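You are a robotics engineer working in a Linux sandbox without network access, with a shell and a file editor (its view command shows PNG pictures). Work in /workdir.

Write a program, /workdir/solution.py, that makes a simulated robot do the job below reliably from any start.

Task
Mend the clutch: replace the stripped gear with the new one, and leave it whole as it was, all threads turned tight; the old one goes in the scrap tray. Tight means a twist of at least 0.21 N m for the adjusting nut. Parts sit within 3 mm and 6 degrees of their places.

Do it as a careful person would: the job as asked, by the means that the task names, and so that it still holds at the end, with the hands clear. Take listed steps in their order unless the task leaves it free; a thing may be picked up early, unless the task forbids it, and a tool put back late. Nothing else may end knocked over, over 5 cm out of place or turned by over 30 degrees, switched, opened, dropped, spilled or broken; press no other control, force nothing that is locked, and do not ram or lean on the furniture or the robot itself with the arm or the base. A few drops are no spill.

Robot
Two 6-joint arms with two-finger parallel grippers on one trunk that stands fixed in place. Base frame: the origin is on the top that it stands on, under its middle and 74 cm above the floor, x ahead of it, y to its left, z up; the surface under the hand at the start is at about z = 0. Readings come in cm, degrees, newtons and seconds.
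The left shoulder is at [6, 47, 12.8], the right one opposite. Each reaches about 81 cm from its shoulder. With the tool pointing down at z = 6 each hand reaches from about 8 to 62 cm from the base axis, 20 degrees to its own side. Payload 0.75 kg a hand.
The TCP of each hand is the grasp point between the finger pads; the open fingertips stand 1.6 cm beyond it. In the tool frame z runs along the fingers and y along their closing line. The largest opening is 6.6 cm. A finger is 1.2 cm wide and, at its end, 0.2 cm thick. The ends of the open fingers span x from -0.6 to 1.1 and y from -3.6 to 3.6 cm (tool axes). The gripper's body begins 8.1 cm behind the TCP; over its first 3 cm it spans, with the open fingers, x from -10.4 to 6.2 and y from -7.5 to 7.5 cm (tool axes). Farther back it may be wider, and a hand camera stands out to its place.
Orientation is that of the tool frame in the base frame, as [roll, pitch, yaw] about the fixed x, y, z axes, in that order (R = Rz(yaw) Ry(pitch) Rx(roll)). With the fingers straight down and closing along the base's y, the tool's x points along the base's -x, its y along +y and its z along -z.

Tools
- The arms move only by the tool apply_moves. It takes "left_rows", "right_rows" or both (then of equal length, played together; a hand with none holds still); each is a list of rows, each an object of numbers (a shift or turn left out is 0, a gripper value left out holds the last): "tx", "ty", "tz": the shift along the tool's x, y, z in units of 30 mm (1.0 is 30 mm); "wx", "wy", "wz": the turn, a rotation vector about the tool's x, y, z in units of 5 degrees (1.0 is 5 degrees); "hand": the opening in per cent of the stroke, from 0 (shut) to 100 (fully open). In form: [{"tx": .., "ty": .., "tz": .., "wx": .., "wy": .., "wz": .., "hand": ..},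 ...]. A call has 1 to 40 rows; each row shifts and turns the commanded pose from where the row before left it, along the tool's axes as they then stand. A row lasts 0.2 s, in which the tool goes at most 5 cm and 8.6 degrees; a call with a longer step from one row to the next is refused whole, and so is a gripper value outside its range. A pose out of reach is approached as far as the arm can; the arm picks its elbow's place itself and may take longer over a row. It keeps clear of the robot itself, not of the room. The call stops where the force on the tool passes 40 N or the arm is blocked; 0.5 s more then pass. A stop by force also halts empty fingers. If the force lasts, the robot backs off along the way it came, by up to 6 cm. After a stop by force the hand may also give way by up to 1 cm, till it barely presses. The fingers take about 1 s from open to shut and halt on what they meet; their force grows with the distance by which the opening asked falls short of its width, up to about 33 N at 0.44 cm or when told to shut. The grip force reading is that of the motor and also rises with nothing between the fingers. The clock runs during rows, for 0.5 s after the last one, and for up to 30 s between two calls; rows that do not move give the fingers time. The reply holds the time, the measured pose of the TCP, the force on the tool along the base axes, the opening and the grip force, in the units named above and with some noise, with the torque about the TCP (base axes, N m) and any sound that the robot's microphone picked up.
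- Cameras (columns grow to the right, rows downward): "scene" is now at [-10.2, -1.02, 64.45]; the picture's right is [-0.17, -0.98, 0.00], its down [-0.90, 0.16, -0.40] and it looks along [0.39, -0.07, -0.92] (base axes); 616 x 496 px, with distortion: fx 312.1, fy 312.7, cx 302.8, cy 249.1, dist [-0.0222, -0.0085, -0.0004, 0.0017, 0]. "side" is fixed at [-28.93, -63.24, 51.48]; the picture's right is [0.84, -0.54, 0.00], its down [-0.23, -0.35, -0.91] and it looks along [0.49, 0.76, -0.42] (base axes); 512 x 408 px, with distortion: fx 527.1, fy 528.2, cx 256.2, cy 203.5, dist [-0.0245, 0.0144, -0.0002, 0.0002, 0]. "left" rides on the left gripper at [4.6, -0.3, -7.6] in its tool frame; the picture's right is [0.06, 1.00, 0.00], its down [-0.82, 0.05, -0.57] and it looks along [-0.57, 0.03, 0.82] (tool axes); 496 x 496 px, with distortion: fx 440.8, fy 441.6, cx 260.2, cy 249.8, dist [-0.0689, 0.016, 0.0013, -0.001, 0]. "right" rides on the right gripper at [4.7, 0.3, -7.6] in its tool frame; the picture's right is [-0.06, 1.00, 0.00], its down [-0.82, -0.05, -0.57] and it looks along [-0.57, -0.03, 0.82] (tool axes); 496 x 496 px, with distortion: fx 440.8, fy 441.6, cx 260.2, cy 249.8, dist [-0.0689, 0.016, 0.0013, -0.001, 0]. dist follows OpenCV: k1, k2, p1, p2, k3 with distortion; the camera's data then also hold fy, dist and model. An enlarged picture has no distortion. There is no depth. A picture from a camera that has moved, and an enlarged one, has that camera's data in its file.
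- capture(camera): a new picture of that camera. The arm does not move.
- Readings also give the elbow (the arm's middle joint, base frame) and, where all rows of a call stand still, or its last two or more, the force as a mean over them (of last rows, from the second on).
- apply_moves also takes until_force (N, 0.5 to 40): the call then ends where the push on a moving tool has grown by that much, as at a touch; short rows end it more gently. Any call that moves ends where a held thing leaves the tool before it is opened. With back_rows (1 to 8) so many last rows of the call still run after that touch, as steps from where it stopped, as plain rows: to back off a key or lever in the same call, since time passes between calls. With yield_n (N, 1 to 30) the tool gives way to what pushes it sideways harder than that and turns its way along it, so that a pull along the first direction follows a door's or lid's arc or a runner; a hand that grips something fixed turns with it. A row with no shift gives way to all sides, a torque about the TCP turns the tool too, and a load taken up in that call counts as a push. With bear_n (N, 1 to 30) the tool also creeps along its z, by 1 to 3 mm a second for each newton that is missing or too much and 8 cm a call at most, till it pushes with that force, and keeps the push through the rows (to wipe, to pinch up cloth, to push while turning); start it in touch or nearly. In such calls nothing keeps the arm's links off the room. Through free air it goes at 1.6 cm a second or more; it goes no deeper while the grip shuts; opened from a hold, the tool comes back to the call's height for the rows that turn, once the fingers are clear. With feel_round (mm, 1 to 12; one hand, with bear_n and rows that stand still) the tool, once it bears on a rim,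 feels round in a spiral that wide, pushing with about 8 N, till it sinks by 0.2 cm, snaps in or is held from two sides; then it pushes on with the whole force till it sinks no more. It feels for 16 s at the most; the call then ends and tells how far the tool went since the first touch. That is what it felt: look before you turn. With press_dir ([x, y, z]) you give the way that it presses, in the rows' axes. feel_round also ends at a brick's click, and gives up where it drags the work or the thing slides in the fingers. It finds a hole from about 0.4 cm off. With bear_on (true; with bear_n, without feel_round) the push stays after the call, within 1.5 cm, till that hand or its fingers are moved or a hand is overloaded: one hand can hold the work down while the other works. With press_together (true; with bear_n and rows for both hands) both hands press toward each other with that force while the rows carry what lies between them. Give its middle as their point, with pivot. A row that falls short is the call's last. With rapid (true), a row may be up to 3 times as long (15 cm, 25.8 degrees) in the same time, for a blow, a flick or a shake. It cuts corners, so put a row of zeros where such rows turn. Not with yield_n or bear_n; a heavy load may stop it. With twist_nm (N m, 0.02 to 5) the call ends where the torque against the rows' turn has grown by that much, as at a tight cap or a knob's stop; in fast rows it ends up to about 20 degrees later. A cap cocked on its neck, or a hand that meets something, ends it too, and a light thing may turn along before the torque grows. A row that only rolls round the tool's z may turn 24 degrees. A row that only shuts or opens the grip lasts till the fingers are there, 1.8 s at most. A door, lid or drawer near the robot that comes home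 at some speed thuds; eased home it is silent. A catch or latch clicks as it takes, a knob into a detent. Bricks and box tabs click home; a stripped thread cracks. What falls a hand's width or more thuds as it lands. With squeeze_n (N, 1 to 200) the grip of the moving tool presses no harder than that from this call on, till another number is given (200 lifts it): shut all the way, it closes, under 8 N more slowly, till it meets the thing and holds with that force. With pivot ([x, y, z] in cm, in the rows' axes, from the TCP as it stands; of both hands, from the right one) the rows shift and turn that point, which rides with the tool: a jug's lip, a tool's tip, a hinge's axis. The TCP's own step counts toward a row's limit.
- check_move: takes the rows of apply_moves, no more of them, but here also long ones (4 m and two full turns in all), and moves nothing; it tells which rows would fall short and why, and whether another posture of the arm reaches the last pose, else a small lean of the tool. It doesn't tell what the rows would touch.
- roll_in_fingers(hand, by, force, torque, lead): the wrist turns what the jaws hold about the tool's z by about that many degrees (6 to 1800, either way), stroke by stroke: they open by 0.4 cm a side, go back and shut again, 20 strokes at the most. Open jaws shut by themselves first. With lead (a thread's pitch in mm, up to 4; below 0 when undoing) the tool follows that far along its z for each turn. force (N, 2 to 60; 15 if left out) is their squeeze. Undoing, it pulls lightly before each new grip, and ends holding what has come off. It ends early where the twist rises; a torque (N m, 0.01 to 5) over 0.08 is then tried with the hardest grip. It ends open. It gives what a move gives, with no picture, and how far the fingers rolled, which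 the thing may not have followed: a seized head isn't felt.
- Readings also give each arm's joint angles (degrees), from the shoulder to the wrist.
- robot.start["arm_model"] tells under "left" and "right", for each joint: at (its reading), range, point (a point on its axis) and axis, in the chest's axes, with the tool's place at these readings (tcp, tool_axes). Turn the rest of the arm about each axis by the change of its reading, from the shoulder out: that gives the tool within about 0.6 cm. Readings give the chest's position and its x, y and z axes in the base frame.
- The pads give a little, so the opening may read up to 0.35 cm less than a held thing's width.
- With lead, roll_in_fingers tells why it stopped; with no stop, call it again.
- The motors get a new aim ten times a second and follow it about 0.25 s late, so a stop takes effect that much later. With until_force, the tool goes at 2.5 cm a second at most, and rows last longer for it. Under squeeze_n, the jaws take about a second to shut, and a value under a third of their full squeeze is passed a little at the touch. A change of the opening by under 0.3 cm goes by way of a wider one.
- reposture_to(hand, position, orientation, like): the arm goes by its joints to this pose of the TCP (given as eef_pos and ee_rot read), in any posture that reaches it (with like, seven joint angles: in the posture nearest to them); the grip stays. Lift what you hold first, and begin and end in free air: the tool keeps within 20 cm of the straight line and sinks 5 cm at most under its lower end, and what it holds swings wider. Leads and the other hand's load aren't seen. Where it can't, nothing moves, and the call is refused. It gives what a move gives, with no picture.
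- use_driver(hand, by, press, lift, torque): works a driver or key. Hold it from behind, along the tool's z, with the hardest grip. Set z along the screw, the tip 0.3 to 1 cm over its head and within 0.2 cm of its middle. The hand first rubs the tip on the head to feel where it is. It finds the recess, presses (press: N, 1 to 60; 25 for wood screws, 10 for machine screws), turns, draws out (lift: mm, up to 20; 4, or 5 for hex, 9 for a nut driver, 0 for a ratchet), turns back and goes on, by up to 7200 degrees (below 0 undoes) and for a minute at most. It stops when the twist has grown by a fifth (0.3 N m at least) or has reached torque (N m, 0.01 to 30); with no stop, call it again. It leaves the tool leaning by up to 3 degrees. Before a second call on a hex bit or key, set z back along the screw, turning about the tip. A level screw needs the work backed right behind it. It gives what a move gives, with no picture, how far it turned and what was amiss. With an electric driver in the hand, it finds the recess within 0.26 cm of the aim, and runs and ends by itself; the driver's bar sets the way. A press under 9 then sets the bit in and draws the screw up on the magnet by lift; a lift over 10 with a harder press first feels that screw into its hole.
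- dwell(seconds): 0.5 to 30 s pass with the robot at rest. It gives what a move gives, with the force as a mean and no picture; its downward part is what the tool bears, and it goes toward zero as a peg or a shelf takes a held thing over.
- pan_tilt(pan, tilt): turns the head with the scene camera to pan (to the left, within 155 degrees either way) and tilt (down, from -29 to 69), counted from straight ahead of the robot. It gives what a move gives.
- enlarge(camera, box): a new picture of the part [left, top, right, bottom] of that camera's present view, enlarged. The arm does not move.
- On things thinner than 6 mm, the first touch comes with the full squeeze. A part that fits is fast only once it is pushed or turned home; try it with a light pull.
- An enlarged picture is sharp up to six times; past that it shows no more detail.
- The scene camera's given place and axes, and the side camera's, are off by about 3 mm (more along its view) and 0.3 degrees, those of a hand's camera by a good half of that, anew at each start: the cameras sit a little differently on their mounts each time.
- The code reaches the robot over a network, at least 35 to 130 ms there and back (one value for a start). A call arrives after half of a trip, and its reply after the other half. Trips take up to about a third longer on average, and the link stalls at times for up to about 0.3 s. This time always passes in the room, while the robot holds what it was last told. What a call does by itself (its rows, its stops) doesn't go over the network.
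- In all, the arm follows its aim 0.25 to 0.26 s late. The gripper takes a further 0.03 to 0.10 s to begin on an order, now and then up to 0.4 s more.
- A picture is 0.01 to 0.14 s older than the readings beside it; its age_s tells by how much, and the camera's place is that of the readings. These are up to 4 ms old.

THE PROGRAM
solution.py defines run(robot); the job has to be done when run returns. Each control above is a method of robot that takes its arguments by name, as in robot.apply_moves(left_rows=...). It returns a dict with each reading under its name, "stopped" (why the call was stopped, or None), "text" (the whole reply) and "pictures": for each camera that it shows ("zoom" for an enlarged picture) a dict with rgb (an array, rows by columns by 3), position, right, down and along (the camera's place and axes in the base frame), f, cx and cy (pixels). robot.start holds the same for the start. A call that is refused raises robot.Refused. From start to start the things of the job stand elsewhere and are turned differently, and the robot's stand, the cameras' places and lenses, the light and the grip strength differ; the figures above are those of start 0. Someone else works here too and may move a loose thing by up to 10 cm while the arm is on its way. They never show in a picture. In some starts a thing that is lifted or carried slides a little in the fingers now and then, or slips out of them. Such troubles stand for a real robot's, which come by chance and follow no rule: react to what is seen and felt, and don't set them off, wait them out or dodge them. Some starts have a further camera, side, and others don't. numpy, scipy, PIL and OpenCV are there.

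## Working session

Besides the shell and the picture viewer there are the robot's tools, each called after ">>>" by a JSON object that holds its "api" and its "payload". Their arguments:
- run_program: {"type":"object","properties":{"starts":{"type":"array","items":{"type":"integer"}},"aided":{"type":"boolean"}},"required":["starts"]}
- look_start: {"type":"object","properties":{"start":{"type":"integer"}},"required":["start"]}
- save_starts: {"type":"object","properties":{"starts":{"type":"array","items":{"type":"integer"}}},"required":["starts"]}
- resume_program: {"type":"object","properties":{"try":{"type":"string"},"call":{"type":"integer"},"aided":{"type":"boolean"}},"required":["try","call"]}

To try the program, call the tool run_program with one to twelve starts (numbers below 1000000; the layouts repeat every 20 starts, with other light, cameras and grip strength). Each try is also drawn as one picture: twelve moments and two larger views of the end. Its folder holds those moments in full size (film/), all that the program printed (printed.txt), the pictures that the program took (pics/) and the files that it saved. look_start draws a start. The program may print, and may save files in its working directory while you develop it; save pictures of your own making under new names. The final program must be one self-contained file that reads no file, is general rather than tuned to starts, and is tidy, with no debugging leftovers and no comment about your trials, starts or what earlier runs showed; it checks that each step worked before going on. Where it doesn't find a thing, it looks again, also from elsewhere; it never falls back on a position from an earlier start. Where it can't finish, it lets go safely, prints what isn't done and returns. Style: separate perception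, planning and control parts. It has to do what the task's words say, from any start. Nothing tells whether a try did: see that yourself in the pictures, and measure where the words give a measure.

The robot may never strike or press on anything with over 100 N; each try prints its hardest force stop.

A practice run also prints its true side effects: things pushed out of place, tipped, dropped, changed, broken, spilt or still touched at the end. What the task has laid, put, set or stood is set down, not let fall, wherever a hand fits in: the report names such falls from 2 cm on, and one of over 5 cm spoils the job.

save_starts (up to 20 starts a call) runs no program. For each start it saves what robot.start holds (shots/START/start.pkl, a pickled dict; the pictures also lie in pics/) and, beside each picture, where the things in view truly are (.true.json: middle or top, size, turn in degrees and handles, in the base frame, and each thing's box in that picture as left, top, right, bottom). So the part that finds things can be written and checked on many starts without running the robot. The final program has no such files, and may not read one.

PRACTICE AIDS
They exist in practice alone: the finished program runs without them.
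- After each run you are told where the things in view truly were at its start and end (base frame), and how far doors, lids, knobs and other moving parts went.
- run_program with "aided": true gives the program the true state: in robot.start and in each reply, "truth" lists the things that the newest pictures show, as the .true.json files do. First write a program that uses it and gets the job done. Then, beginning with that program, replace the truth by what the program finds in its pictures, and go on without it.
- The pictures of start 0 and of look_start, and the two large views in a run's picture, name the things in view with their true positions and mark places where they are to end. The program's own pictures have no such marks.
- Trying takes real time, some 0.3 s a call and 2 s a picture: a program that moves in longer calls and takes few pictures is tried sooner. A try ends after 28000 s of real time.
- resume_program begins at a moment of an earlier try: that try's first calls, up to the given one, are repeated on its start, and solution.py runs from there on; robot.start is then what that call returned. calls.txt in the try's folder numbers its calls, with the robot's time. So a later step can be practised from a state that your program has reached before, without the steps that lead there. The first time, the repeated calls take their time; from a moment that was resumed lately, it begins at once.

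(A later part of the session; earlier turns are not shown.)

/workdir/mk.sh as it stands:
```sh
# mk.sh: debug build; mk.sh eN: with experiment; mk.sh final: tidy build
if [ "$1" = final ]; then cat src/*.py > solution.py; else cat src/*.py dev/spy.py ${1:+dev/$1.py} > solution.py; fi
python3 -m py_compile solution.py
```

```bash
cd /workdir && cat src/34_plan.py
```

```text
# =============================================================================
# Planning
# =============================================================================

HUB_TOP = 6.0
TRAY_FLOOR = 0.4
ROOM_BEHIND = 37.0


def outside(excess):
    """Signed distance from a box, given how far points lie beyond each of its faces."""
    return np.linalg.norm(np.maximum(excess, 0), axis=-1) + np.minimum(excess.max(-1), 0)


class Prism(namedtuple("Prism", "pose half rounding top")):
    """A solid whose footprint is a rectangle, widened all round by rounding."""

    def gap(self, points):
        local = (points - self.pose.p) @ self.pose.R[:, :2]
        return outside(np.abs(local) - self.half) - self.rounding

    def distance(self, points):
        return outside(np.stack([self.gap(points), points[..., 2] - self.top], -1))


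def post(place, radius, top):
    return Prism(upright(place), np.zeros(2), radius, top)


class Site:
    """What is known of the things on the table."""

    def __init__(self, stand, tray, board, leaflet):
        self.stand, self.tray, self.board, self.leaflet = stand, tray, board, leaflet
        self.stack = [OLD_GEAR, DISC, PLATE, SPRING, NUT]
        self.loose = {}

    def seat(self, part):
        """The part's place on the shaft."""
        below = self.stack[:self.stack.index(part)] if part in self.stack else self.stack
        return self.stand.p + UP * (HUB_TOP + sum(other.height for other in below))

    def on_axis(self, pose):
        return length((pose.p - self.stand.p)[:2]) < 0.6

    def by_shaft(self, part):
        """Whether the part was last on the shaft or near it."""
        near = part in self.loose and length((self.loose[part].p - self.stand.p)[:2]) < 5
        return near or part in self.stack

    def record(self, part, pose):
        """Note that the part is on the shaft or loose at this pose or, with None, in a hand."""
        if part in self.stack:
            self.stack.remove(part)
        self.loose.pop(part, None)
        if pose and self.on_axis(pose):
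            self.stack.append(part)
        elif pose:
            self.loose[part] = pose

    def tray_floor(self):
        return Prism(self.tray, TRAY.sides / 2, 0, TRAY_FLOOR)

    def pegs(self):
        return [post(self.board.apply([x, y, 0]), 1.1, 1.7)
                for x in (-4.2, 4.5) for y in (-4.6, 4.3) if self.board]

    def supports(self):
        found = [Prism(self.stand, STAND.sides / 2, 0, 1.4), self.tray_floor()] + self.pegs()
        return found + [Prism(self.board, BOARD.sides / 2, 0, BOARD.z)] * bool(self.board)

    def obstacles(self, part):
        """All that the hand must keep off while it deals with this part."""
        found = [post([0, 0, 0], 5.5, 9.0), post([-1, 0, 0], 3.5, 60.0),
                 post([4, 47, 0], 12.0, 15.0), post([4, -47, 0], 12.0, 15.0),
                 Prism(upright([self.stand.p[0] + ROOM_BEHIND + 50, 0, 0]), [50, 200], 0, 100),
                 Prism(self.stand @ upright([0, -1.2, 0]), [0.7, 1.7], 1.8, HUB_TOP),
                 post(self.stand.p, 0.4, SHAFT_TOP)]
        found += [post(self.stand.p, other.radius, self.seat(other)[2] + other.height)
                  for other in self.stack if other is not part]
        found += [post(other.middle(pose), other.radius, 2 * other.middle(pose)[2] - other.lowest(pose))
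                  for other, pose in self.loose.items() if other is not part]
        for way in ([1, 0], [-1, 0], [0, 1], [0, -1]):
            wall = self.tray @ upright(np.r_[way * (TRAY.sides / 2 - 0.3), 0])
            found.append(Prism(wall, (1 - np.abs(way)) * (TRAY.sides / 2 - 0.3), 0.3, 2.8))
        if self.leaflet:
            sheet = self.leaflet @ Pose(np.array([-3.2, 0, 0]), turn([0, 30, 0])) @ upright([15, 0, 0])
            found.append(Prism(sheet, [15, 22], 0, 26.5))
        return found

    def on_ground(self, points):
        """The points, raised or lowered onto whatever bears a part there."""
        tops = [support.top * (support.gap(points) < 0) for support in self.supports()]
        return np.concatenate([points[..., :2], np.max(tops, 0)[..., None]], -1)

    def plausible(self, part, places):
        """Rules out what only looks like the part: the red tray, a steel peg or a drawing."""
        lookalikes = {NUT: [self.tray_floor()], PLATE: self.pegs()}.get(part, [])
        fine = places[..., 2] > -0.1
        for thing in lookalikes:
            fine &= thing.gap(places) > 0.9
        if self.leaflet:
            ahead, aside, _ = self.leaflet.inverse().apply(places).T
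            fine &= (ahead < -2.5) | (np.abs(aside) > 23 + 0.5 * ahead)
        return fine

    def places_near(self, part, middle, reach):
        """Places at which a loose part might lie."""
        places = self.on_ground(level_grid(middle, (reach, reach), 0.25).reshape(-1, 3))
        return places[self.plausible(part, places)]

    def in_tray(self, pose):
        return bool(np.all(np.abs(self.tray.inverse().apply(pose.p)) < np.r_[TRAY.sides / 2 - 2.5, 1.2]))

    def free_spots(self, part, shoulders, wanted):
        """Level places with the wanted room, near the stand but not the robot; the best first."""
        spots = self.on_ground(level_grid([24, 0, 0], (16, 38), 0.5).reshape(-1, 3))
        gaps = [np.abs(support.gap(spots)) for support in self.supports()]
        gaps += [solid.gap(spots) - 1.5 for solid in self.obstacles(part) + [self.tray_floor()]]
        room = np.min(gaps, 0) - max(part.radius, 1.5)
        worth = 20 * np.minimum(room, wanted) - np.linalg.norm(spots - self.stand.p, axis=1)
        for centre, near, far in [(np.zeros(3), 18, 60)] + [(point, 29, 52) for point in shoulders]:
            reach = np.linalg.norm((spots - centre)[:, :2], axis=1)
            worth -= 4 * np.abs(reach - np.clip(reach, near, far))
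        for _ in range(6):
            best = spots[worth.argmax()]
            worth[np.linalg.norm(spots - best, axis=1) < 4] = -np.inf
            yield best


def gripper_points(width):
    """Points on the gripper, in tool axes."""
    def block(x, y, z):
        spans = [np.linspace(low, high, int(abs(high - low) / 0.9) + 2) for low, high in (x, y)]
        return np.stack(np.meshgrid(*spans, z), -1).reshape(-1, 3)

    finger = np.vstack([block((-0.2 - 0.48 * up, 0.8 + 0.23 * up),
                              (width / 2 + 0.1 * up, width / 2 + 0.25 + 0.5 * min(up, 6)), [TIP_Z - up])
                        for up in (0, 0.7, 1.5, 2.5, 3.5, 5, 6.5)])
    return np.vstack([finger, finger * [1, -1, 1],
                      block((-2.2, 2.2), (-7.6, 7.6), [-7.3, -10]),
                      block((3.6, 6.6), (-1.5, 1.5), [-7.2, -10]),
                      block((-11.9, -4), (-2, 2), [-10, -14.4]),
                      block((-3.5, 3.5), (-3.5, 3.5), [-13, -17, -21])])


def opening_for(width):
    return min(width + 1.4, OPEN_WIDTH)


def choose(arm, site, part, width, options):
    """Of (cost, tool pose) options, the cheapest that the arm reaches with the gripper clear."""
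    points = gripper_points(opening_for(width))
    wanted = np.clip(0.25 * (TIP_Z - points[:, 2]), 0, 1.5)
    solids = site.supports() + site.obstacles(part)
    ranked = []
    for cost, tool in options:
        swept = np.stack([tool.backed(distance).apply(points) for distance in (0, 3)])
        room = np.min([solid.distance(swept) for solid in solids] + [swept[..., 2]], (0, 1))
        if np.all(room > 0.5 * wanted - 0.45):
            ranked.append((cost + 4 * max((wanted - room).max(), 0.1), tool))
    ranked.sort(key=lambda pair: pair[0])
    return next((tool for _, tool in ranked if arm.reaches(tool)), None)


YAWS = range(-180, 180, 15)


def plan_overview(arm, site, yaw, height, back):
    """A tool pose to see the whole stand from."""
    R = pointing_down(yaw)
    return arm.stretched(Pose(site.stand.p + UP * height + R[:, 0] * back, R), site.stand.p + UP * HUB_TOP)


def detour(yaw, favoured=0):
    """The cost of turning the hand away from a favoured yaw."""
    return abs((yaw - favoured + 180) % 360 - 180) / 180


def plan_look(arm, site, part, place, favoured):
    """A tool pose from which the hand camera has a close, free view of a place; or None."""
    options = []
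    for yaw in YAWS:
        for height in (6, 10, 15):
            R = pointing_down(yaw)
            tool = Pose(place + UP * height + R[:, 0] * (0.45 * height - 1), R)
            sight = np.linspace(place, tool.apply(arm.cal.given_mount.p), 20)
            hidden = sum(solid.distance(sight).min() < part.radius for solid in site.obstacles(part))
            options.append((detour(yaw, favoured) + height / 8 + hidden, tool))
    return choose(arm, site, part, OPEN_WIDTH, options)


def plan_grasp(arm, site, part, pose, favoured):
    """A tool pose that takes the part as nearly along its axis as there is room for; or None."""
    grip, options = part.grip_at(pose), []
    for yaw in YAWS:
        wish = pointing_down(yaw)[:, 1]
        closing = unit(wish - pose.axis * (wish @ pose.axis))
        if abs(closing[2]) > 0.4 or closing @ wish < 0.9:
            continue
        square = np.stack([np.cross(pose.axis, closing), closing, -pose.axis], 1)
        askew = np.degrees(np.arctan2(-square[2, 0], -square[2, 2]))
        for lean in {np.clip(-askew, -50, 50), *range(-50, 51, 10)}:
            R = square @ turn([0, askew + lean, 0])
            pinch = pose.apply(UP * grip.z)
            corner = 0.3 * abs(R[2, 2]) + 0.5 * abs(R[2, 0])
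            pinch[2] = max(pinch[2], part.lowest(pose) + 0.05 + corner)
            back = -R[:, 2]
            cost = (detour(yaw, favoured) + angle_between(back, UP) / 90
                    + angle_between(back, part.facing(pose, back).axis) / 15)
            options.append((cost, Pose(pinch - R @ (TIP - 0.3 * UP), R)))
    return choose(arm, site, part, grip.width, options)


def tool_for(R, held, place):
    """The tool pose nearest to R that stands the held part upright at a place."""
    R = swing(R @ held.axis, UP) @ R
    return Pose(place - R @ held.p, R)


def plan_release(arm, site, part, held, place, most_lean=25):
    """A tool pose that sets the held part on a place, as upright as the lean allows; or None."""
    options = []
    for yaw in YAWS:
        down = pointing_down(yaw)
        righting = turn_of(swing(down @ held.axis, UP))
        tool = Pose(np.zeros(3), turn(unit(righting) * min(length(righting), most_lean)) @ down)
        resting = tool @ held
        offset = place - np.r_[part.middle(resting)[:2], part.lowest(resting)]
        options.append((detour(yaw), tool.shifted(offset)))
    return choose(arm, site, part, arm.width, options)
```

```bash
cd /workdir && cat src/36_job.py; cat dev/spy.py
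```

```text
# =============================================================================
# The job
# =============================================================================

PITCH = 0.125
THREAD_START = 11.85
NUT_REACH = TIP_Z + 0.4
STROKE = 180
STROKE_YAWS = (-110, 70)
TIGHT = 0.21
CALIBRATION_VIEWS = [(0, 20, 6), (80, 18, 9), (0, 17, 4), (20, 21, 7), (-20, 19, 5), (45, 19, 7),
                     (0, 21, 9), (0, 21, 3)]
SIDES = (0, 0, -60, 45, -120, 90, -30, 165, 20, -90, 120, 0)
PECKS = [(0, 0), (0, 0), (0.15, 0), (-0.15, 0), (0, 0.15), (0, -0.15), (0.15, 0.15),
         (-0.15, -0.15), (0.15, -0.15), (-0.15, 0.15), (0.3, 0), (-0.3, 0)]


class Job:
    def __init__(self, robot):
        self.robot = robot
        self.left, self.right = Arm(robot, "left"), Arm(robot, "right")
        self.gains = white_balance(robot.start["pictures"]["scene"])
        self.arm = None
        self.site = None
        self.held = None
        self.squint = 0.0
        self.yaw = 0

    @property
    def holding(self):
        return self.arm is not None and self.arm.holding

    def arms_for(self, part):
        """Both arms, first the one that is better placed for this part."""
        return (self.right, self.left) if part is OLD_GEAR else (self.left, self.right)

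    # ---- looking ----------------------------------------------------------------

    def rest(self, arm):
        arm.travel(Pose(np.array([34.0, np.copysign(44, arm.shoulder[1]), 24.0]), pointing_down(0)))

    def use(self, arm):
        """Clear the way for this arm, or with None for the scene camera."""
        if self.arm not in (None, arm):
            self.rest(self.arm)
        self.arm = arm

    def scene(self):
        return View(self.robot.capture(camera="scene")["pictures"]["scene"], self.gains)

    def zoom(self, box):
        return View(self.robot.enlarge(camera="scene", box=box)["pictures"]["zoom"], self.gains)

    def find(self, slab, needed=True):
        """Look for a large thing with the scene camera, turning the head if need be."""
        for pan in (None, 25, -25, 0):
            if pan is not None:
                self.robot.pan_tilt(pan=pan, tilt=62)
            pose = find_slab(self.scene(), slab)
            if pose:
                return pose
        if needed:
            raise Setback(f"the {slab.name} is not to be seen")
        return None

    def survey(self):
        for arm in (self.left, self.right):
            self.rest(arm)
        self.site = Site(self.find(STAND), self.find(TRAY),
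                         self.find(BOARD, needed=False), self.find(LEAFLET, needed=False))
        for arm in (self.right, self.left):
            self.use(arm)
            self.calibrate()

    def look_at_stand(self, yaw, height, back):
        self.arm.travel(plan_overview(self.arm, self.site, yaw, height, back))
        return self.arm.look()

    def calibrate(self):
        """Learn where the hand truly is, from the stand's screws and the nut's bore."""
        arm, stand, seen = self.arm, self.site.stand, 0
        inward = -1 if arm is self.left else 1
        arm.cal.reset()
        for yaw, height, back in CALIBRATION_VIEWS:
            view = self.look_at_stand(yaw * inward, height, back)
            offset = None if seen else see_mount_offset(view, arm.cal.given_mount, arm.width)
            if offset is not None:
                arm.cal.set_mount_offset(offset)
                arm.place_view(view)
            bore_reach, screw_reach = (130, 50) if seen < 5 else (30, 10)
            marks = see_nut_bore(view, stand, bore_reach)
            if marks:
                marks += see_screws(view, stand, marks[0][1] - view.project(marks[0][0]), screw_reach)
            if len(marks) > 1 and arm.cal.update(view, marks):
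                seen += len(marks)
            if seen >= 13:
                return
        if seen < 8:
            raise Setback(f"the {arm.side} hand's camera does not make out the stand")

    def check_stand(self):
        """Measure anew where the stand is, as it is not fixed; gives the picture."""
        for _ in range(2):
            for yaw, height, back in ((0, 16.5, 2.5), (-20, 16, 1), (20, 16, 1), (0, 20, 6)):
                view = self.look_at_stand(yaw, height, back)
                stand = see_stand(view, self.site.stand)
                if stand:
                    self.site.stand = stand
                    return view
            self.rest(self.arm)
            self.site.stand = self.find(STAND)
        raise Setback("the hand camera does not make out the stand")

    def on_shaft(self, part):
        """The part's pose if it is the uppermost on the shaft, else None."""
        self.use(self.arms_for(part)[0])
        view = self.check_stand()
        pose = see_on_shaft(view, part, self.site.seat(part))
        return pose if pose and self.site.on_axis(pose) else None

    def sightings(self, part):
        """Places where a loose part may be, from more and more pictures."""
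        site = self.site
        last = site.loose[part].p if part in site.loose else site.stand.p
        if part in site.loose:
            yield last
        self.use(None)
        whole, fits = self.scene(), []
        site.board = find_slab(whole, BOARD) or site.board
        site.tray = find_slab(whole, TRAY) or site.tray
        for middle in level_grid([23, 2, 0], (13, 26), 26).reshape(-1, 3):
            corners = whole.project(level_grid(middle, (17, 17), 34).reshape(-1, 3))
            box = np.clip([corners.min(0), corners.max(0)], 0, whole.size - 1).astype(int)
            if np.ptp(box, axis=0).min() > 30:
                view = self.zoom(box.ravel().tolist())
                fits.append(spot_loose(view, part, site.places_near(part, middle, 15)))
        yield from (fit.pose.p for fit in sorted(fits, key=lambda fit: -fit.score)[:3] if fit.score > 0.4)
        yield from site.on_ground(site.stand.apply([[7, 0, 0], [0, 8, 0], [-7, 0, 0], [5, -8, 0]]))
        yield from site.on_ground(last + 13 * circle(6))

    def near(self, part, place):
        """The part's pose if a hand brought over this place sees it lying there, else None."""
        site = self.site
        for arm in self.arms_for(part):
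            tool = plan_look(arm, site, part, place, self.yaw)
            if tool:
                self.use(arm)
                arm.travel(tool)
                pose = see_loose(arm.look(), part, site.places_near(part, place, 8))
                credible = pose and part.lowest(pose) > -0.6 and site.plausible(part, part.middle(pose))
                return pose if credible else None
        return None

    def off_shaft(self, part):
        """The part's pose, seen from straight above, if it lies loose; else None."""
        for place in self.sightings(part):
            pose = self.near(part, place)
            if pose and length((pose.p - place)[:2]) > 2.5:
                pose = self.near(part, pose.p)
            if pose:
                return pose
        return None

    def locate(self, part):
        """See just how the part lies, looking first where it was last."""
        site = self.site
        searches = [self.on_shaft, self.off_shaft]
        for search in searches if site.by_shaft(part) else searches[::-1]:
            pose = search(part)
            if pose:
                site.record(part, pose)
                return pose
        raise Setback("it is not to be found")

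    def see_held(self, part):
        """Measure how the part sits in the fingers."""
        pose = see_part(self.arm.look(), part, self.arm.pose @ self.held)
        if pose:
            self.held = self.arm.pose.inverse() @ pose

    # ---- taking and putting -------------------------------------------------------

    def approach(self, part, pose):
        """Bring an open hand just over the part; gives the grasp and the part's pose from there."""
        for arm in sorted((self.left, self.right), key=lambda arm: arm is not self.arm):
            grasp = plan_grasp(arm, self.site, part, pose, self.yaw)
            if grasp:
                break
        else:
            raise Setback("neither hand can get at it")
        self.use(arm)
        clear = TIP_Z - part.lowest(grasp.inverse() @ pose)
        arm.travel(grasp.backed(clear + 0.7))
        closer = see_part(arm.look(), part, pose)
        if closer is None or length(closer.p - pose.p) > 1.0:
            raise Setback("it is no longer where it was")
        grasp = Pose(closer.p, swing(pose.axis, closer.axis)) @ grasp.shifted(-pose.p)
        arm.open(opening_for(part.grip_at(pose).width))
        arm.settle(grasp.backed(clear + 0.4), 0.12, 0.4)
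        return grasp, closer

    def grasp(self, part, pose):
        """Close a hand on the part."""
        grasp, pose = self.approach(part, pose)
        arm = self.arm
        arm.glide(grasp, step=0.5, free=False)
        if (grasp.inverse() @ arm.pose).p[2] < -0.85 \
                or length(arm.settle(grasp, 0.12, 0.07, free=False, tries=5)) > 0.35:
            raise Setback("the fingers did not get round it")
        self.held = part.facing(arm.pose.inverse() @ pose, -UP)
        self.held.p[1] = 0
        arm.shut(part.grip_at(pose).width)

    def take(self, part):
        """Pick the part up from wherever it is, unless it is in the hand already."""
        if self.holding:
            return
        pose = self.locate(part)
        if part is NUT and part in self.site.stack and pose.p[2] < THREAD_START + 0.2:
            self.unscrew(pose.p[2])
        else:
            self.grasp(part, pose)
        self.arm.holding = True
        self.site.record(part, None)
        if self.site.on_axis(pose):
            self.slide(part, SHAFT_TOP + 0.6)
        else:
            self.arm.glide(self.arm.pose.shifted(UP * 1.5), step=0.5, free=False)

    def is_askew(self):
        return angle_between(self.held.axis, -UP) > 22

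    def foot(self):
        return (self.arm.pose @ self.held).p

    def slide(self, part, z):
        """Move the held part along the shaft, in short legs; let go of it if it sticks."""
        legs = int(abs(z - self.foot()[2]) / 1.8) + 1
        start = self.arm.pose
        for rise in np.linspace(0, z - self.foot()[2], legs + 1)[1:]:
            self.arm.glide(start.shifted(UP * rise), step=0.4, free=False)
            if (start.p[2] + rise - self.arm.pose.p[2]) * np.sign(rise) > 1.1:
                self.let_go(part)
                raise Setback("it sticks on the shaft")

    def let_go(self, part):
        """Open the fingers and draw them back."""
        arm = self.arm
        if arm.holding:
            self.site.record(part, arm.pose @ self.held)
        arm.open(opening_for(arm.width))
        if arm.trace([arm.pose.backed(3.5)], 5.0)[-1] is not None:
            arm.glide(arm.pose.backed(2.5), step=0.8, free=False)
        arm.open()

    def set_down(self, part, place, most_lean=25):
        """Put the held part down at a place; False if something is in the way."""
        arm = self.arm
        for last_look in (False, True):
            if last_look:
                self.see_held(part)
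            tool = plan_release(arm, self.site, part, self.held, place, most_lean)
            if tool is None:
                return False
            arm.travel(tool.shifted(UP * 1.5))
        arm.glide(tool.shifted(-UP * 0.15), step=0.35, free=False)
        if arm.pose.p[2] > tool.p[2] + 0.6:
            arm.glide(tool.shifted(UP * 3), step=0.8, free=False)
            return False
        self.let_go(part)
        return True

    def park(self, part, *takers):
        """Put the held part aside, within reach of its hand and of any others named."""
        shoulders = [arm.shoulder for arm in (self.arm, *takers)]
        self.see_held(part)
        spots = list(self.site.free_spots(part, shoulders, 5.0 if self.is_askew() else 1.7))
        if not any(self.set_down(part, spot, lean) for lean in (60, 50, 40, 20, 0) for spot in spots):
            raise Trouble(f"there is nowhere to put the {part.name}")

    def scrap(self, part):
        """Lay the held part in the tray, which may be moved meanwhile."""
        arm, site = self.arm, self.site
        self.see_held(part)
        for _ in range(5):
            place = site.tray.p + UP * TRAY_FLOOR
            tool = plan_release(arm, site, part, self.held, place)
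            if tool is None or self.is_askew():
                break
            arm.travel(tool.shifted(UP * 5))
            site.tray = self.find(TRAY)
            if length((site.tray.p - place)[:2]) < 0.8 and self.set_down(part, place):
                return
        self.park(part, self.right)
        raise Setback("it could not be brought to the tray")

    def thread_on(self, part):
        """Bring the held part's bore over the shaft's tip and dip it; tells whether it went on."""
        arm, site = self.arm, self.site
        self.check_stand()
        self.see_held(part)
        tip = site.stand.p + UP * SHAFT_TOP
        tool = plan_release(arm, site, part, self.held, site.seat(part))
        if tool is None:
            return False
        arm.travel(tool_for(tool.R, self.held, tip + UP * 1.2))
        for x, y in PECKS:
            self.see_held(part)
            arm.settle(tool_for(tool.R, self.held, tip + [x, y, 0.4]), 0.04, 0.12, self.held.p)
            arm.nudge(UP * (SHAFT_TOP - 0.7 - self.foot()[2]), self.held.p, free=False)
            if self.foot()[2] < SHAFT_TOP - 0.22:
                return True
            arm.nudge(UP * 0.6, self.held.p, free=False)
        return False

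    def mount(self, part):
        """Put the held part onto the shaft and lower it to its seat."""
        if self.arm is not self.left or self.is_askew() or not self.thread_on(part):
            self.park(part, self.left)
            raise Setback("it needs a better grip")
        seat = THREAD_START if part is NUT else self.site.seat(part)[2]
        if part is not NUT:
            self.slide(part, seat - 0.15)
        self.let_go(part)
        pose = self.locate(part)
        if not self.site.on_axis(pose) or pose.p[2] > seat + 0.3:
            raise Setback("it does not sit in its place")

    # ---- the nut --------------------------------------------------------------------

    def see_nut(self, z, yaw):
        """Turn the open fingers round the nut, expected at height z, to this yaw and look at it."""
        arm = self.arm
        arm.open(opening_for(NUT.grip.width))
        arm.roll(arm.roll_sense * (arm.posture(Pose(arm.pose.p, pointing_down(yaw)))[5] - arm.q[5]))
        nut = see_part(arm.look(), NUT, upright(self.site.stand.p + UP * z))
        if nut is None:
            raise Setback("it is not on the shaft")
        return nut

    def reach_nut(self, z):
        """Put the fingers round the nut.  Looks from opposite sides show the camera's squint."""
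        self.use(self.left)
        self.arm.travel(Pose(self.site.stand.p + UP * (z + NUT_REACH), pointing_down(0)))
        first, second = (self.see_nut(z, yaw) for yaw in STROKE_YAWS)
        self.squint = np.clip((second.p - first.p) @ self.arm.pose.R[:, 0] / 2, -0.25, 0.25)

    def grip_nut(self, z, yaw):
        """Close on the nut with the wrist's axis on its own; gives the nut's height."""
        arm, site = self.arm, self.site
        nut = self.see_nut(z, yaw).shifted(-self.squint * pointing_down(yaw)[:, 0])
        site.stand = site.stand.shifted((nut.p - site.stand.p) * [1, 1, 0])
        grip = Pose(nut.p + UP * NUT_REACH, pointing_down(yaw))
        arm.settle(grip, 0.05, 0.12, point=UP * TIP_Z)
        arm.shut(NUT.grip.width)
        self.held = arm.pose.inverse() @ nut
        return nut.p[2]

    def unscrew(self, z):
        """Turn the nut up from height z until it is off its thread; it stays in the fingers."""
        self.reach_nut(z)
        for stroke in range(24):
            z = self.grip_nut(z, STROKE_YAWS[0]) + PITCH * STROKE / 360
            self.arm.roll(-STROKE, rate=15)
            if z > THREAD_START + 0.1 and stroke > 1 or self.foot()[2] > THREAD_START + 0.25:
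                return
        raise Setback("it has not come off its thread")

    def wring(self, drag):
        """Turn the seated nut on by degrees; gives the greatest twist beyond the wrist's drag."""
        twists = [0.0]
        while self.arm.roll_room() > 5 and len(twists) < 16 and twists[-1] < TIGHT + 0.11:
            self.arm.roll(3)
            twists.append(self.arm.twist() - drag)
        return np.mean(sorted(twists)[-2:])

    def tighten(self):
        """Run the nut down onto the spring, and turn it tight."""
        z, seat = THREAD_START, self.site.seat(NUT)[2]
        self.reach_nut(z)
        arm, drags, binds = self.arm, [0.05], 0
        for _ in range(26):
            z = max(self.grip_nut(z, STROKE_YAWS[1]) - PITCH * STROKE / 360, seat)
            arm.nudge(-UP * 0.15, free=False)
            if not arm.roll(STROKE, rate=10, twist_nm=0.12):
                drags.append(arm.twist())
            elif z > seat + 0.3:
                binds += 1
                if binds > 3:
                    raise Setback("it binds on its thread")
            elif self.wring(max(np.median(drags), 0)) > TIGHT + 0.04:
                self.let_go(NUT)
                return
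        raise Setback("it does not come tight")

    # ---- the steps --------------------------------------------------------------------

    def prepare(self, part):
        self.survey()
        self.locate(part)

    def take_off(self, part):
        self.take(part)
        self.park(part, self.left)
        self.locate(part)

    def discard(self, part):
        self.take(part)
        self.scrap(part)
        if not self.is_scrapped(part):
            raise Setback("it does not lie in the tray")

    def is_scrapped(self, part):
        pose = self.locate(part)
        self.use(None)
        self.site.tray = self.find(TRAY)
        return self.site.in_tray(pose)

    def review(self, part):
        if self.holding or not self.is_scrapped(part):
            self.discard(part)

    def fit(self, part):
        self.take(part)
        self.mount(part)

    def fasten(self, part):
        self.fit(part)
        self.tighten()
        if abs(self.locate(part).p[2] - self.site.seat(part)[2]) > 0.3:
            raise Trouble("the nut does not sit at its former height")

    def back_off(self, part):
        """After a setback, open the fingers unless they still hold the part."""
        arm = self.arm
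        if arm:
            arm.wait()
            if not arm.holding or arm.width < EMPTY_WIDTH:
                self.let_go(part)

    def persist(self, step, part):
        """Do a step, beginning it again, from another side, after each setback."""
        for attempt, self.yaw in enumerate(SIDES):
            try:
                if attempt:
                    self.back_off(part)
                return step(part)
            except Setback as setback:
                print(f"{part.name}: {setback}")
        self.back_off(part)
        raise Trouble(f"too many setbacks with the {part.name}")

    def withdraw(self, part):
        """Put down what is held and move the hands clear."""
        if self.holding:
            self.park(part)
        self.use(None)


def run(robot):
    job = Job(robot)
    steps = [("find", job.prepare, NEW_GEAR)]
    steps += [("take off", job.take_off, part) for part in (NUT, SPRING, PLATE, DISC)]
    steps += [("scrap", job.discard, OLD_GEAR)]
    steps += [("fit", job.fit, part) for part in (NEW_GEAR, DISC, PLATE, SPRING)]
    steps += [("fit and tighten", job.fasten, NUT), ("check on", job.review, OLD_GEAR)]
    for number, (_, step, part) in enumerate(steps):
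        try:
            job.persist(step, part)
        except (Trouble, robot.Refused) as trouble:
            left_over = [f"{verb} the {thing.name}" for verb, _, thing in steps[number:]]
            print(f"Stopped: {trouble}. Not done: {', '.join(left_over)}.")
            break
    else:
        print("The clutch is mended, its nut is tight and the stripped gear is in the tray.")
    try:
        job.withdraw(part)
    except (Trouble, robot.Refused) as trouble:
        print(f"The hands could not be moved clear: {trouble}.")

import pickle, time, traceback
np.set_printoptions(precision=2,suppress=True,linewidth=220)
def note(*a):
    with open('log.txt','a') as f: print('%4d %5.0f'%(SP.n,SP.clock),*a,file=f)
class Spy:
    def __init__(s,robot): s.r=robot; s.start=robot.start; s.Refused=robot.Refused; s.n=0; s.clock=0; s.truth={}; s.pics=[]; s.fresh=set()
    def __getattr__(s,name):
        def f(**k):
            r=getattr(s.r,name)(**k); s.n+=1
            if name=='check_move':
                if 'short' in r['text']: note('    check',r['text'][-150:-60])
                return r
            if r.get('pictures'): s.fresh={t['name'] for t in r.get('truth',[])}
            for t in r.get('truth',[]):
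                if 'centre' in t: s.truth[t['name']]=t
            if 'clock' in r:
                s.clock=r['clock']
                extra=[l for l in r['text'].split('\n') if not l.startswith(('left_','right_','chest','head','clock','left joints','right joints'))]
                if extra or r['stopped']: note('   #',name,r['stopped'],[e for e in extra if str(r['stopped']) not in e])
            return r
        return f
    def tr(s,n):
        t=[v for k,v in s.truth.items() if n in k and k in s.fresh]; return t[0] if t else None
def keep(view,**k):
    if not hasattr(view,'png'): view.png=cv2.imencode('.png',view.rgb.clip(0,255).round().astype(np.uint8))[1]
    SP.pics.append(dict(n=SP.n,png=view.png,p=view.pose.p,R=view.pose.R,focal=view.focal,middle=view.middle,dist=view.dist,**k))
def wrapf(name,after):
    f=globals()[name]
    def g(*a,**k):
        r=f(*a,**k); after(r,*a,**k); return r
    globals()[name]=g
_see_stand=see_stand
def a_part(r,view,part,guess,*a,**k):
    t=SP.tr(part.name); who=k.get('who') or traceback.extract_stack()[-3].name
    keep(view,kind='part',part=part.name,guess=tuple(guess),truth=t,who=who,got=r and tuple(r))
    note('  see',who,part.name,None if r is None else '%s lean %s moved %s'%(r.p,np.degrees(r.axis[:2]),r.p-guess.p),t and ('ERR %s tilt %s'%(r.apply([0,0,part.height/2])-t['centre'],t['tilt']) if r else 'TRUE %s tilt %s'%(t['centre'],t['tilt'])))
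def a_spot(r,view,part,places,*a,**k):
    t=SP.tr(part.name); keep(view,kind='spot',part=part.name,truth=t,lo=places.min(0),hi=places.max(0))
    if len(places)>200: note('  spot',part.name,'%.2f'%r.score,r.pose and r.pose.p,t and t['centre'])
def a_stand(r,view,stand):
    t=SP.tr('stand'); keep(view,kind='stand',q=view.q,guess=tuple(stand),truth=t,got=r and tuple(r))
    if r is None or length(r.p-stand.p)>.05: note('  stand',r and (r.p,round(turn_of(r.R)[2],1)),t and (t['centre'],t['yaw'],t['tilt']))
def a_loose(r,view,part,places):
    t=SP.tr(part.name); keep(view,kind='loose',part=part.name,truth=t,places=places.astype(np.float16),got=r and tuple(r))
    note('  loose',part.name,r and '%s axis %s'%(r.p,r.axis),t and ('ERR %s tilt %s'%(part.middle(r)-t['centre'],t['tilt']) if r else 'TRUE %s tilt %s'%(t['centre'],t['tilt'])))
wrapf('see_on_shaft',lambda r,v,p,s:a_part(r,v,p,upright(s),who='on_shaft')); wrapf('see_loose',a_loose); wrapf('see_part',a_part); wrapf('spot_part',a_spot); wrapf('see_stand',a_stand)
def wrapm(cls,name,after=None,before=None):
    f=getattr(cls,name)
    def g(s,*a,**k):
        if before: before(s,*a,**k)
        r=f(s,*a,**k)
        if after: after(s,r,*a,**k)
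        return r
    setattr(cls,name,g)
def st(a,tag,*more):
    p=a.pose; note('   ',tag,p.p,'lean',np.degrees(p.axis[:2]),'q6 %.0f'%a.q[5],'F',a.force,'Tz',a.torque[2],'w',a.width,*more)
for n in ('take','park','scrap','mount','unscrew','tighten'):
    wrapm(Job,n,before=lambda s,*a,n=n,**k:note(n.upper(),a[0].name if a and hasattr(a[0],'name') else ''))
wrapm(Arm,'shut',lambda s,r,w:st(s,'shut',s.squeeze))
wrapm(Arm,'roll',lambda s,r,by,**k:st(s,'roll %d'%by))
wrapm(Arm,'glide',lambda s,r,*g,**k:st(s,'touch','miss',s.pose.p-g[-1].p) if s.holding and not k.get('free',True) or np.abs(s.force).max()>14 else None)
def a_cal(s,r,v,m):
    note('cal',len(m),r,s.x[:12]); SP.pics.append(dict(kind='cal',q=v.q,marks=m,id=id(s),x=s.x.copy(),focal=v.focal,middle=v.middle,dist=v.dist))
wrapm(Calibration,'update',a_cal)
wrapm(Arm,'nudge',lambda s,r,d,*a,**k:st(s,'nudge',d) if not k.get('free',True) else None)
def b_settle(s,*a,**k): s.n0=SP.n
wrapm(Arm,'settle',lambda s,r,g,ac,al,point=TIP,**k:note('    settle',SP.n-s.n0,r) if SP.n-s.n0>4 else None,b_settle)
def b_follow(s,path,free): s.rec=dict(kind='move',side=s.side,n=SP.n,q0=s.q.copy(),path=np.array(path),band=s.band.copy(),free=free,who=traceback.extract_stack()[-3].name)
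wrapm(Arm,'_follow',lambda s,r,*a:SP.pics.append(dict(s.rec,q1=s.q.copy(),F=s.force)),b_follow)
def anchor(s):
    if s.arm is s.right and 'gearbox stand' in SP.truth:
        t=SP.truth['gearbox stand']; s.site.stand=upright(np.array(t['centre'])*[1,1,0],t['yaw']+90)
wrapm(Arm,'wait',lambda s,r:note('    wait',s.torque[2],s.width))
wrapm(Job,'reach_nut',lambda s,r,z:note('SQUINT %.2f'%s.squint))
wrapm(Job,'wring',lambda s,r,d:note('WRING',r,d))
_print=print
def print(*a,**k):
    _print(*a,**k)
    if not k: note('PRINT',*a)
_run=run
def run(robot):
    global SP
    SP=Spy(robot)
    try: (main if 'main' in globals() else _run)(SP)
    except Exception: note('CRASH',traceback.format_exc()); raise
    finally: pickle.dump(SP.pics,open('pics.pkl','wb')); note('END')
```

```bash
cd /workdir && sh mk.sh && tail -5 solution.py && cat lg.sh
```

```text
    global SP
    SP=Spy(robot)
    try: (main if 'main' in globals() else _run)(SP)
    except Exception: note('CRASH',traceback.format_exc()); raise
    finally: pickle.dump(SP.pics,open('pics.pkl','wb')); note('END')
# lg.sh RUN [from [to]] [grep]
awk -v a=${2:-0} -v b=${3:-99999} '/CRASH/{print; exit} $1>=a && $1<=b {print}' runs/$1/log.txt | sed -E 's/ +/ /g; s/array|np.float64//g; s/adjusting |friction |pressure |see_//g; s/\[ /[/g; s/ \]/]/g' | grep -E "${4:-.}" | cut -c1-165
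```

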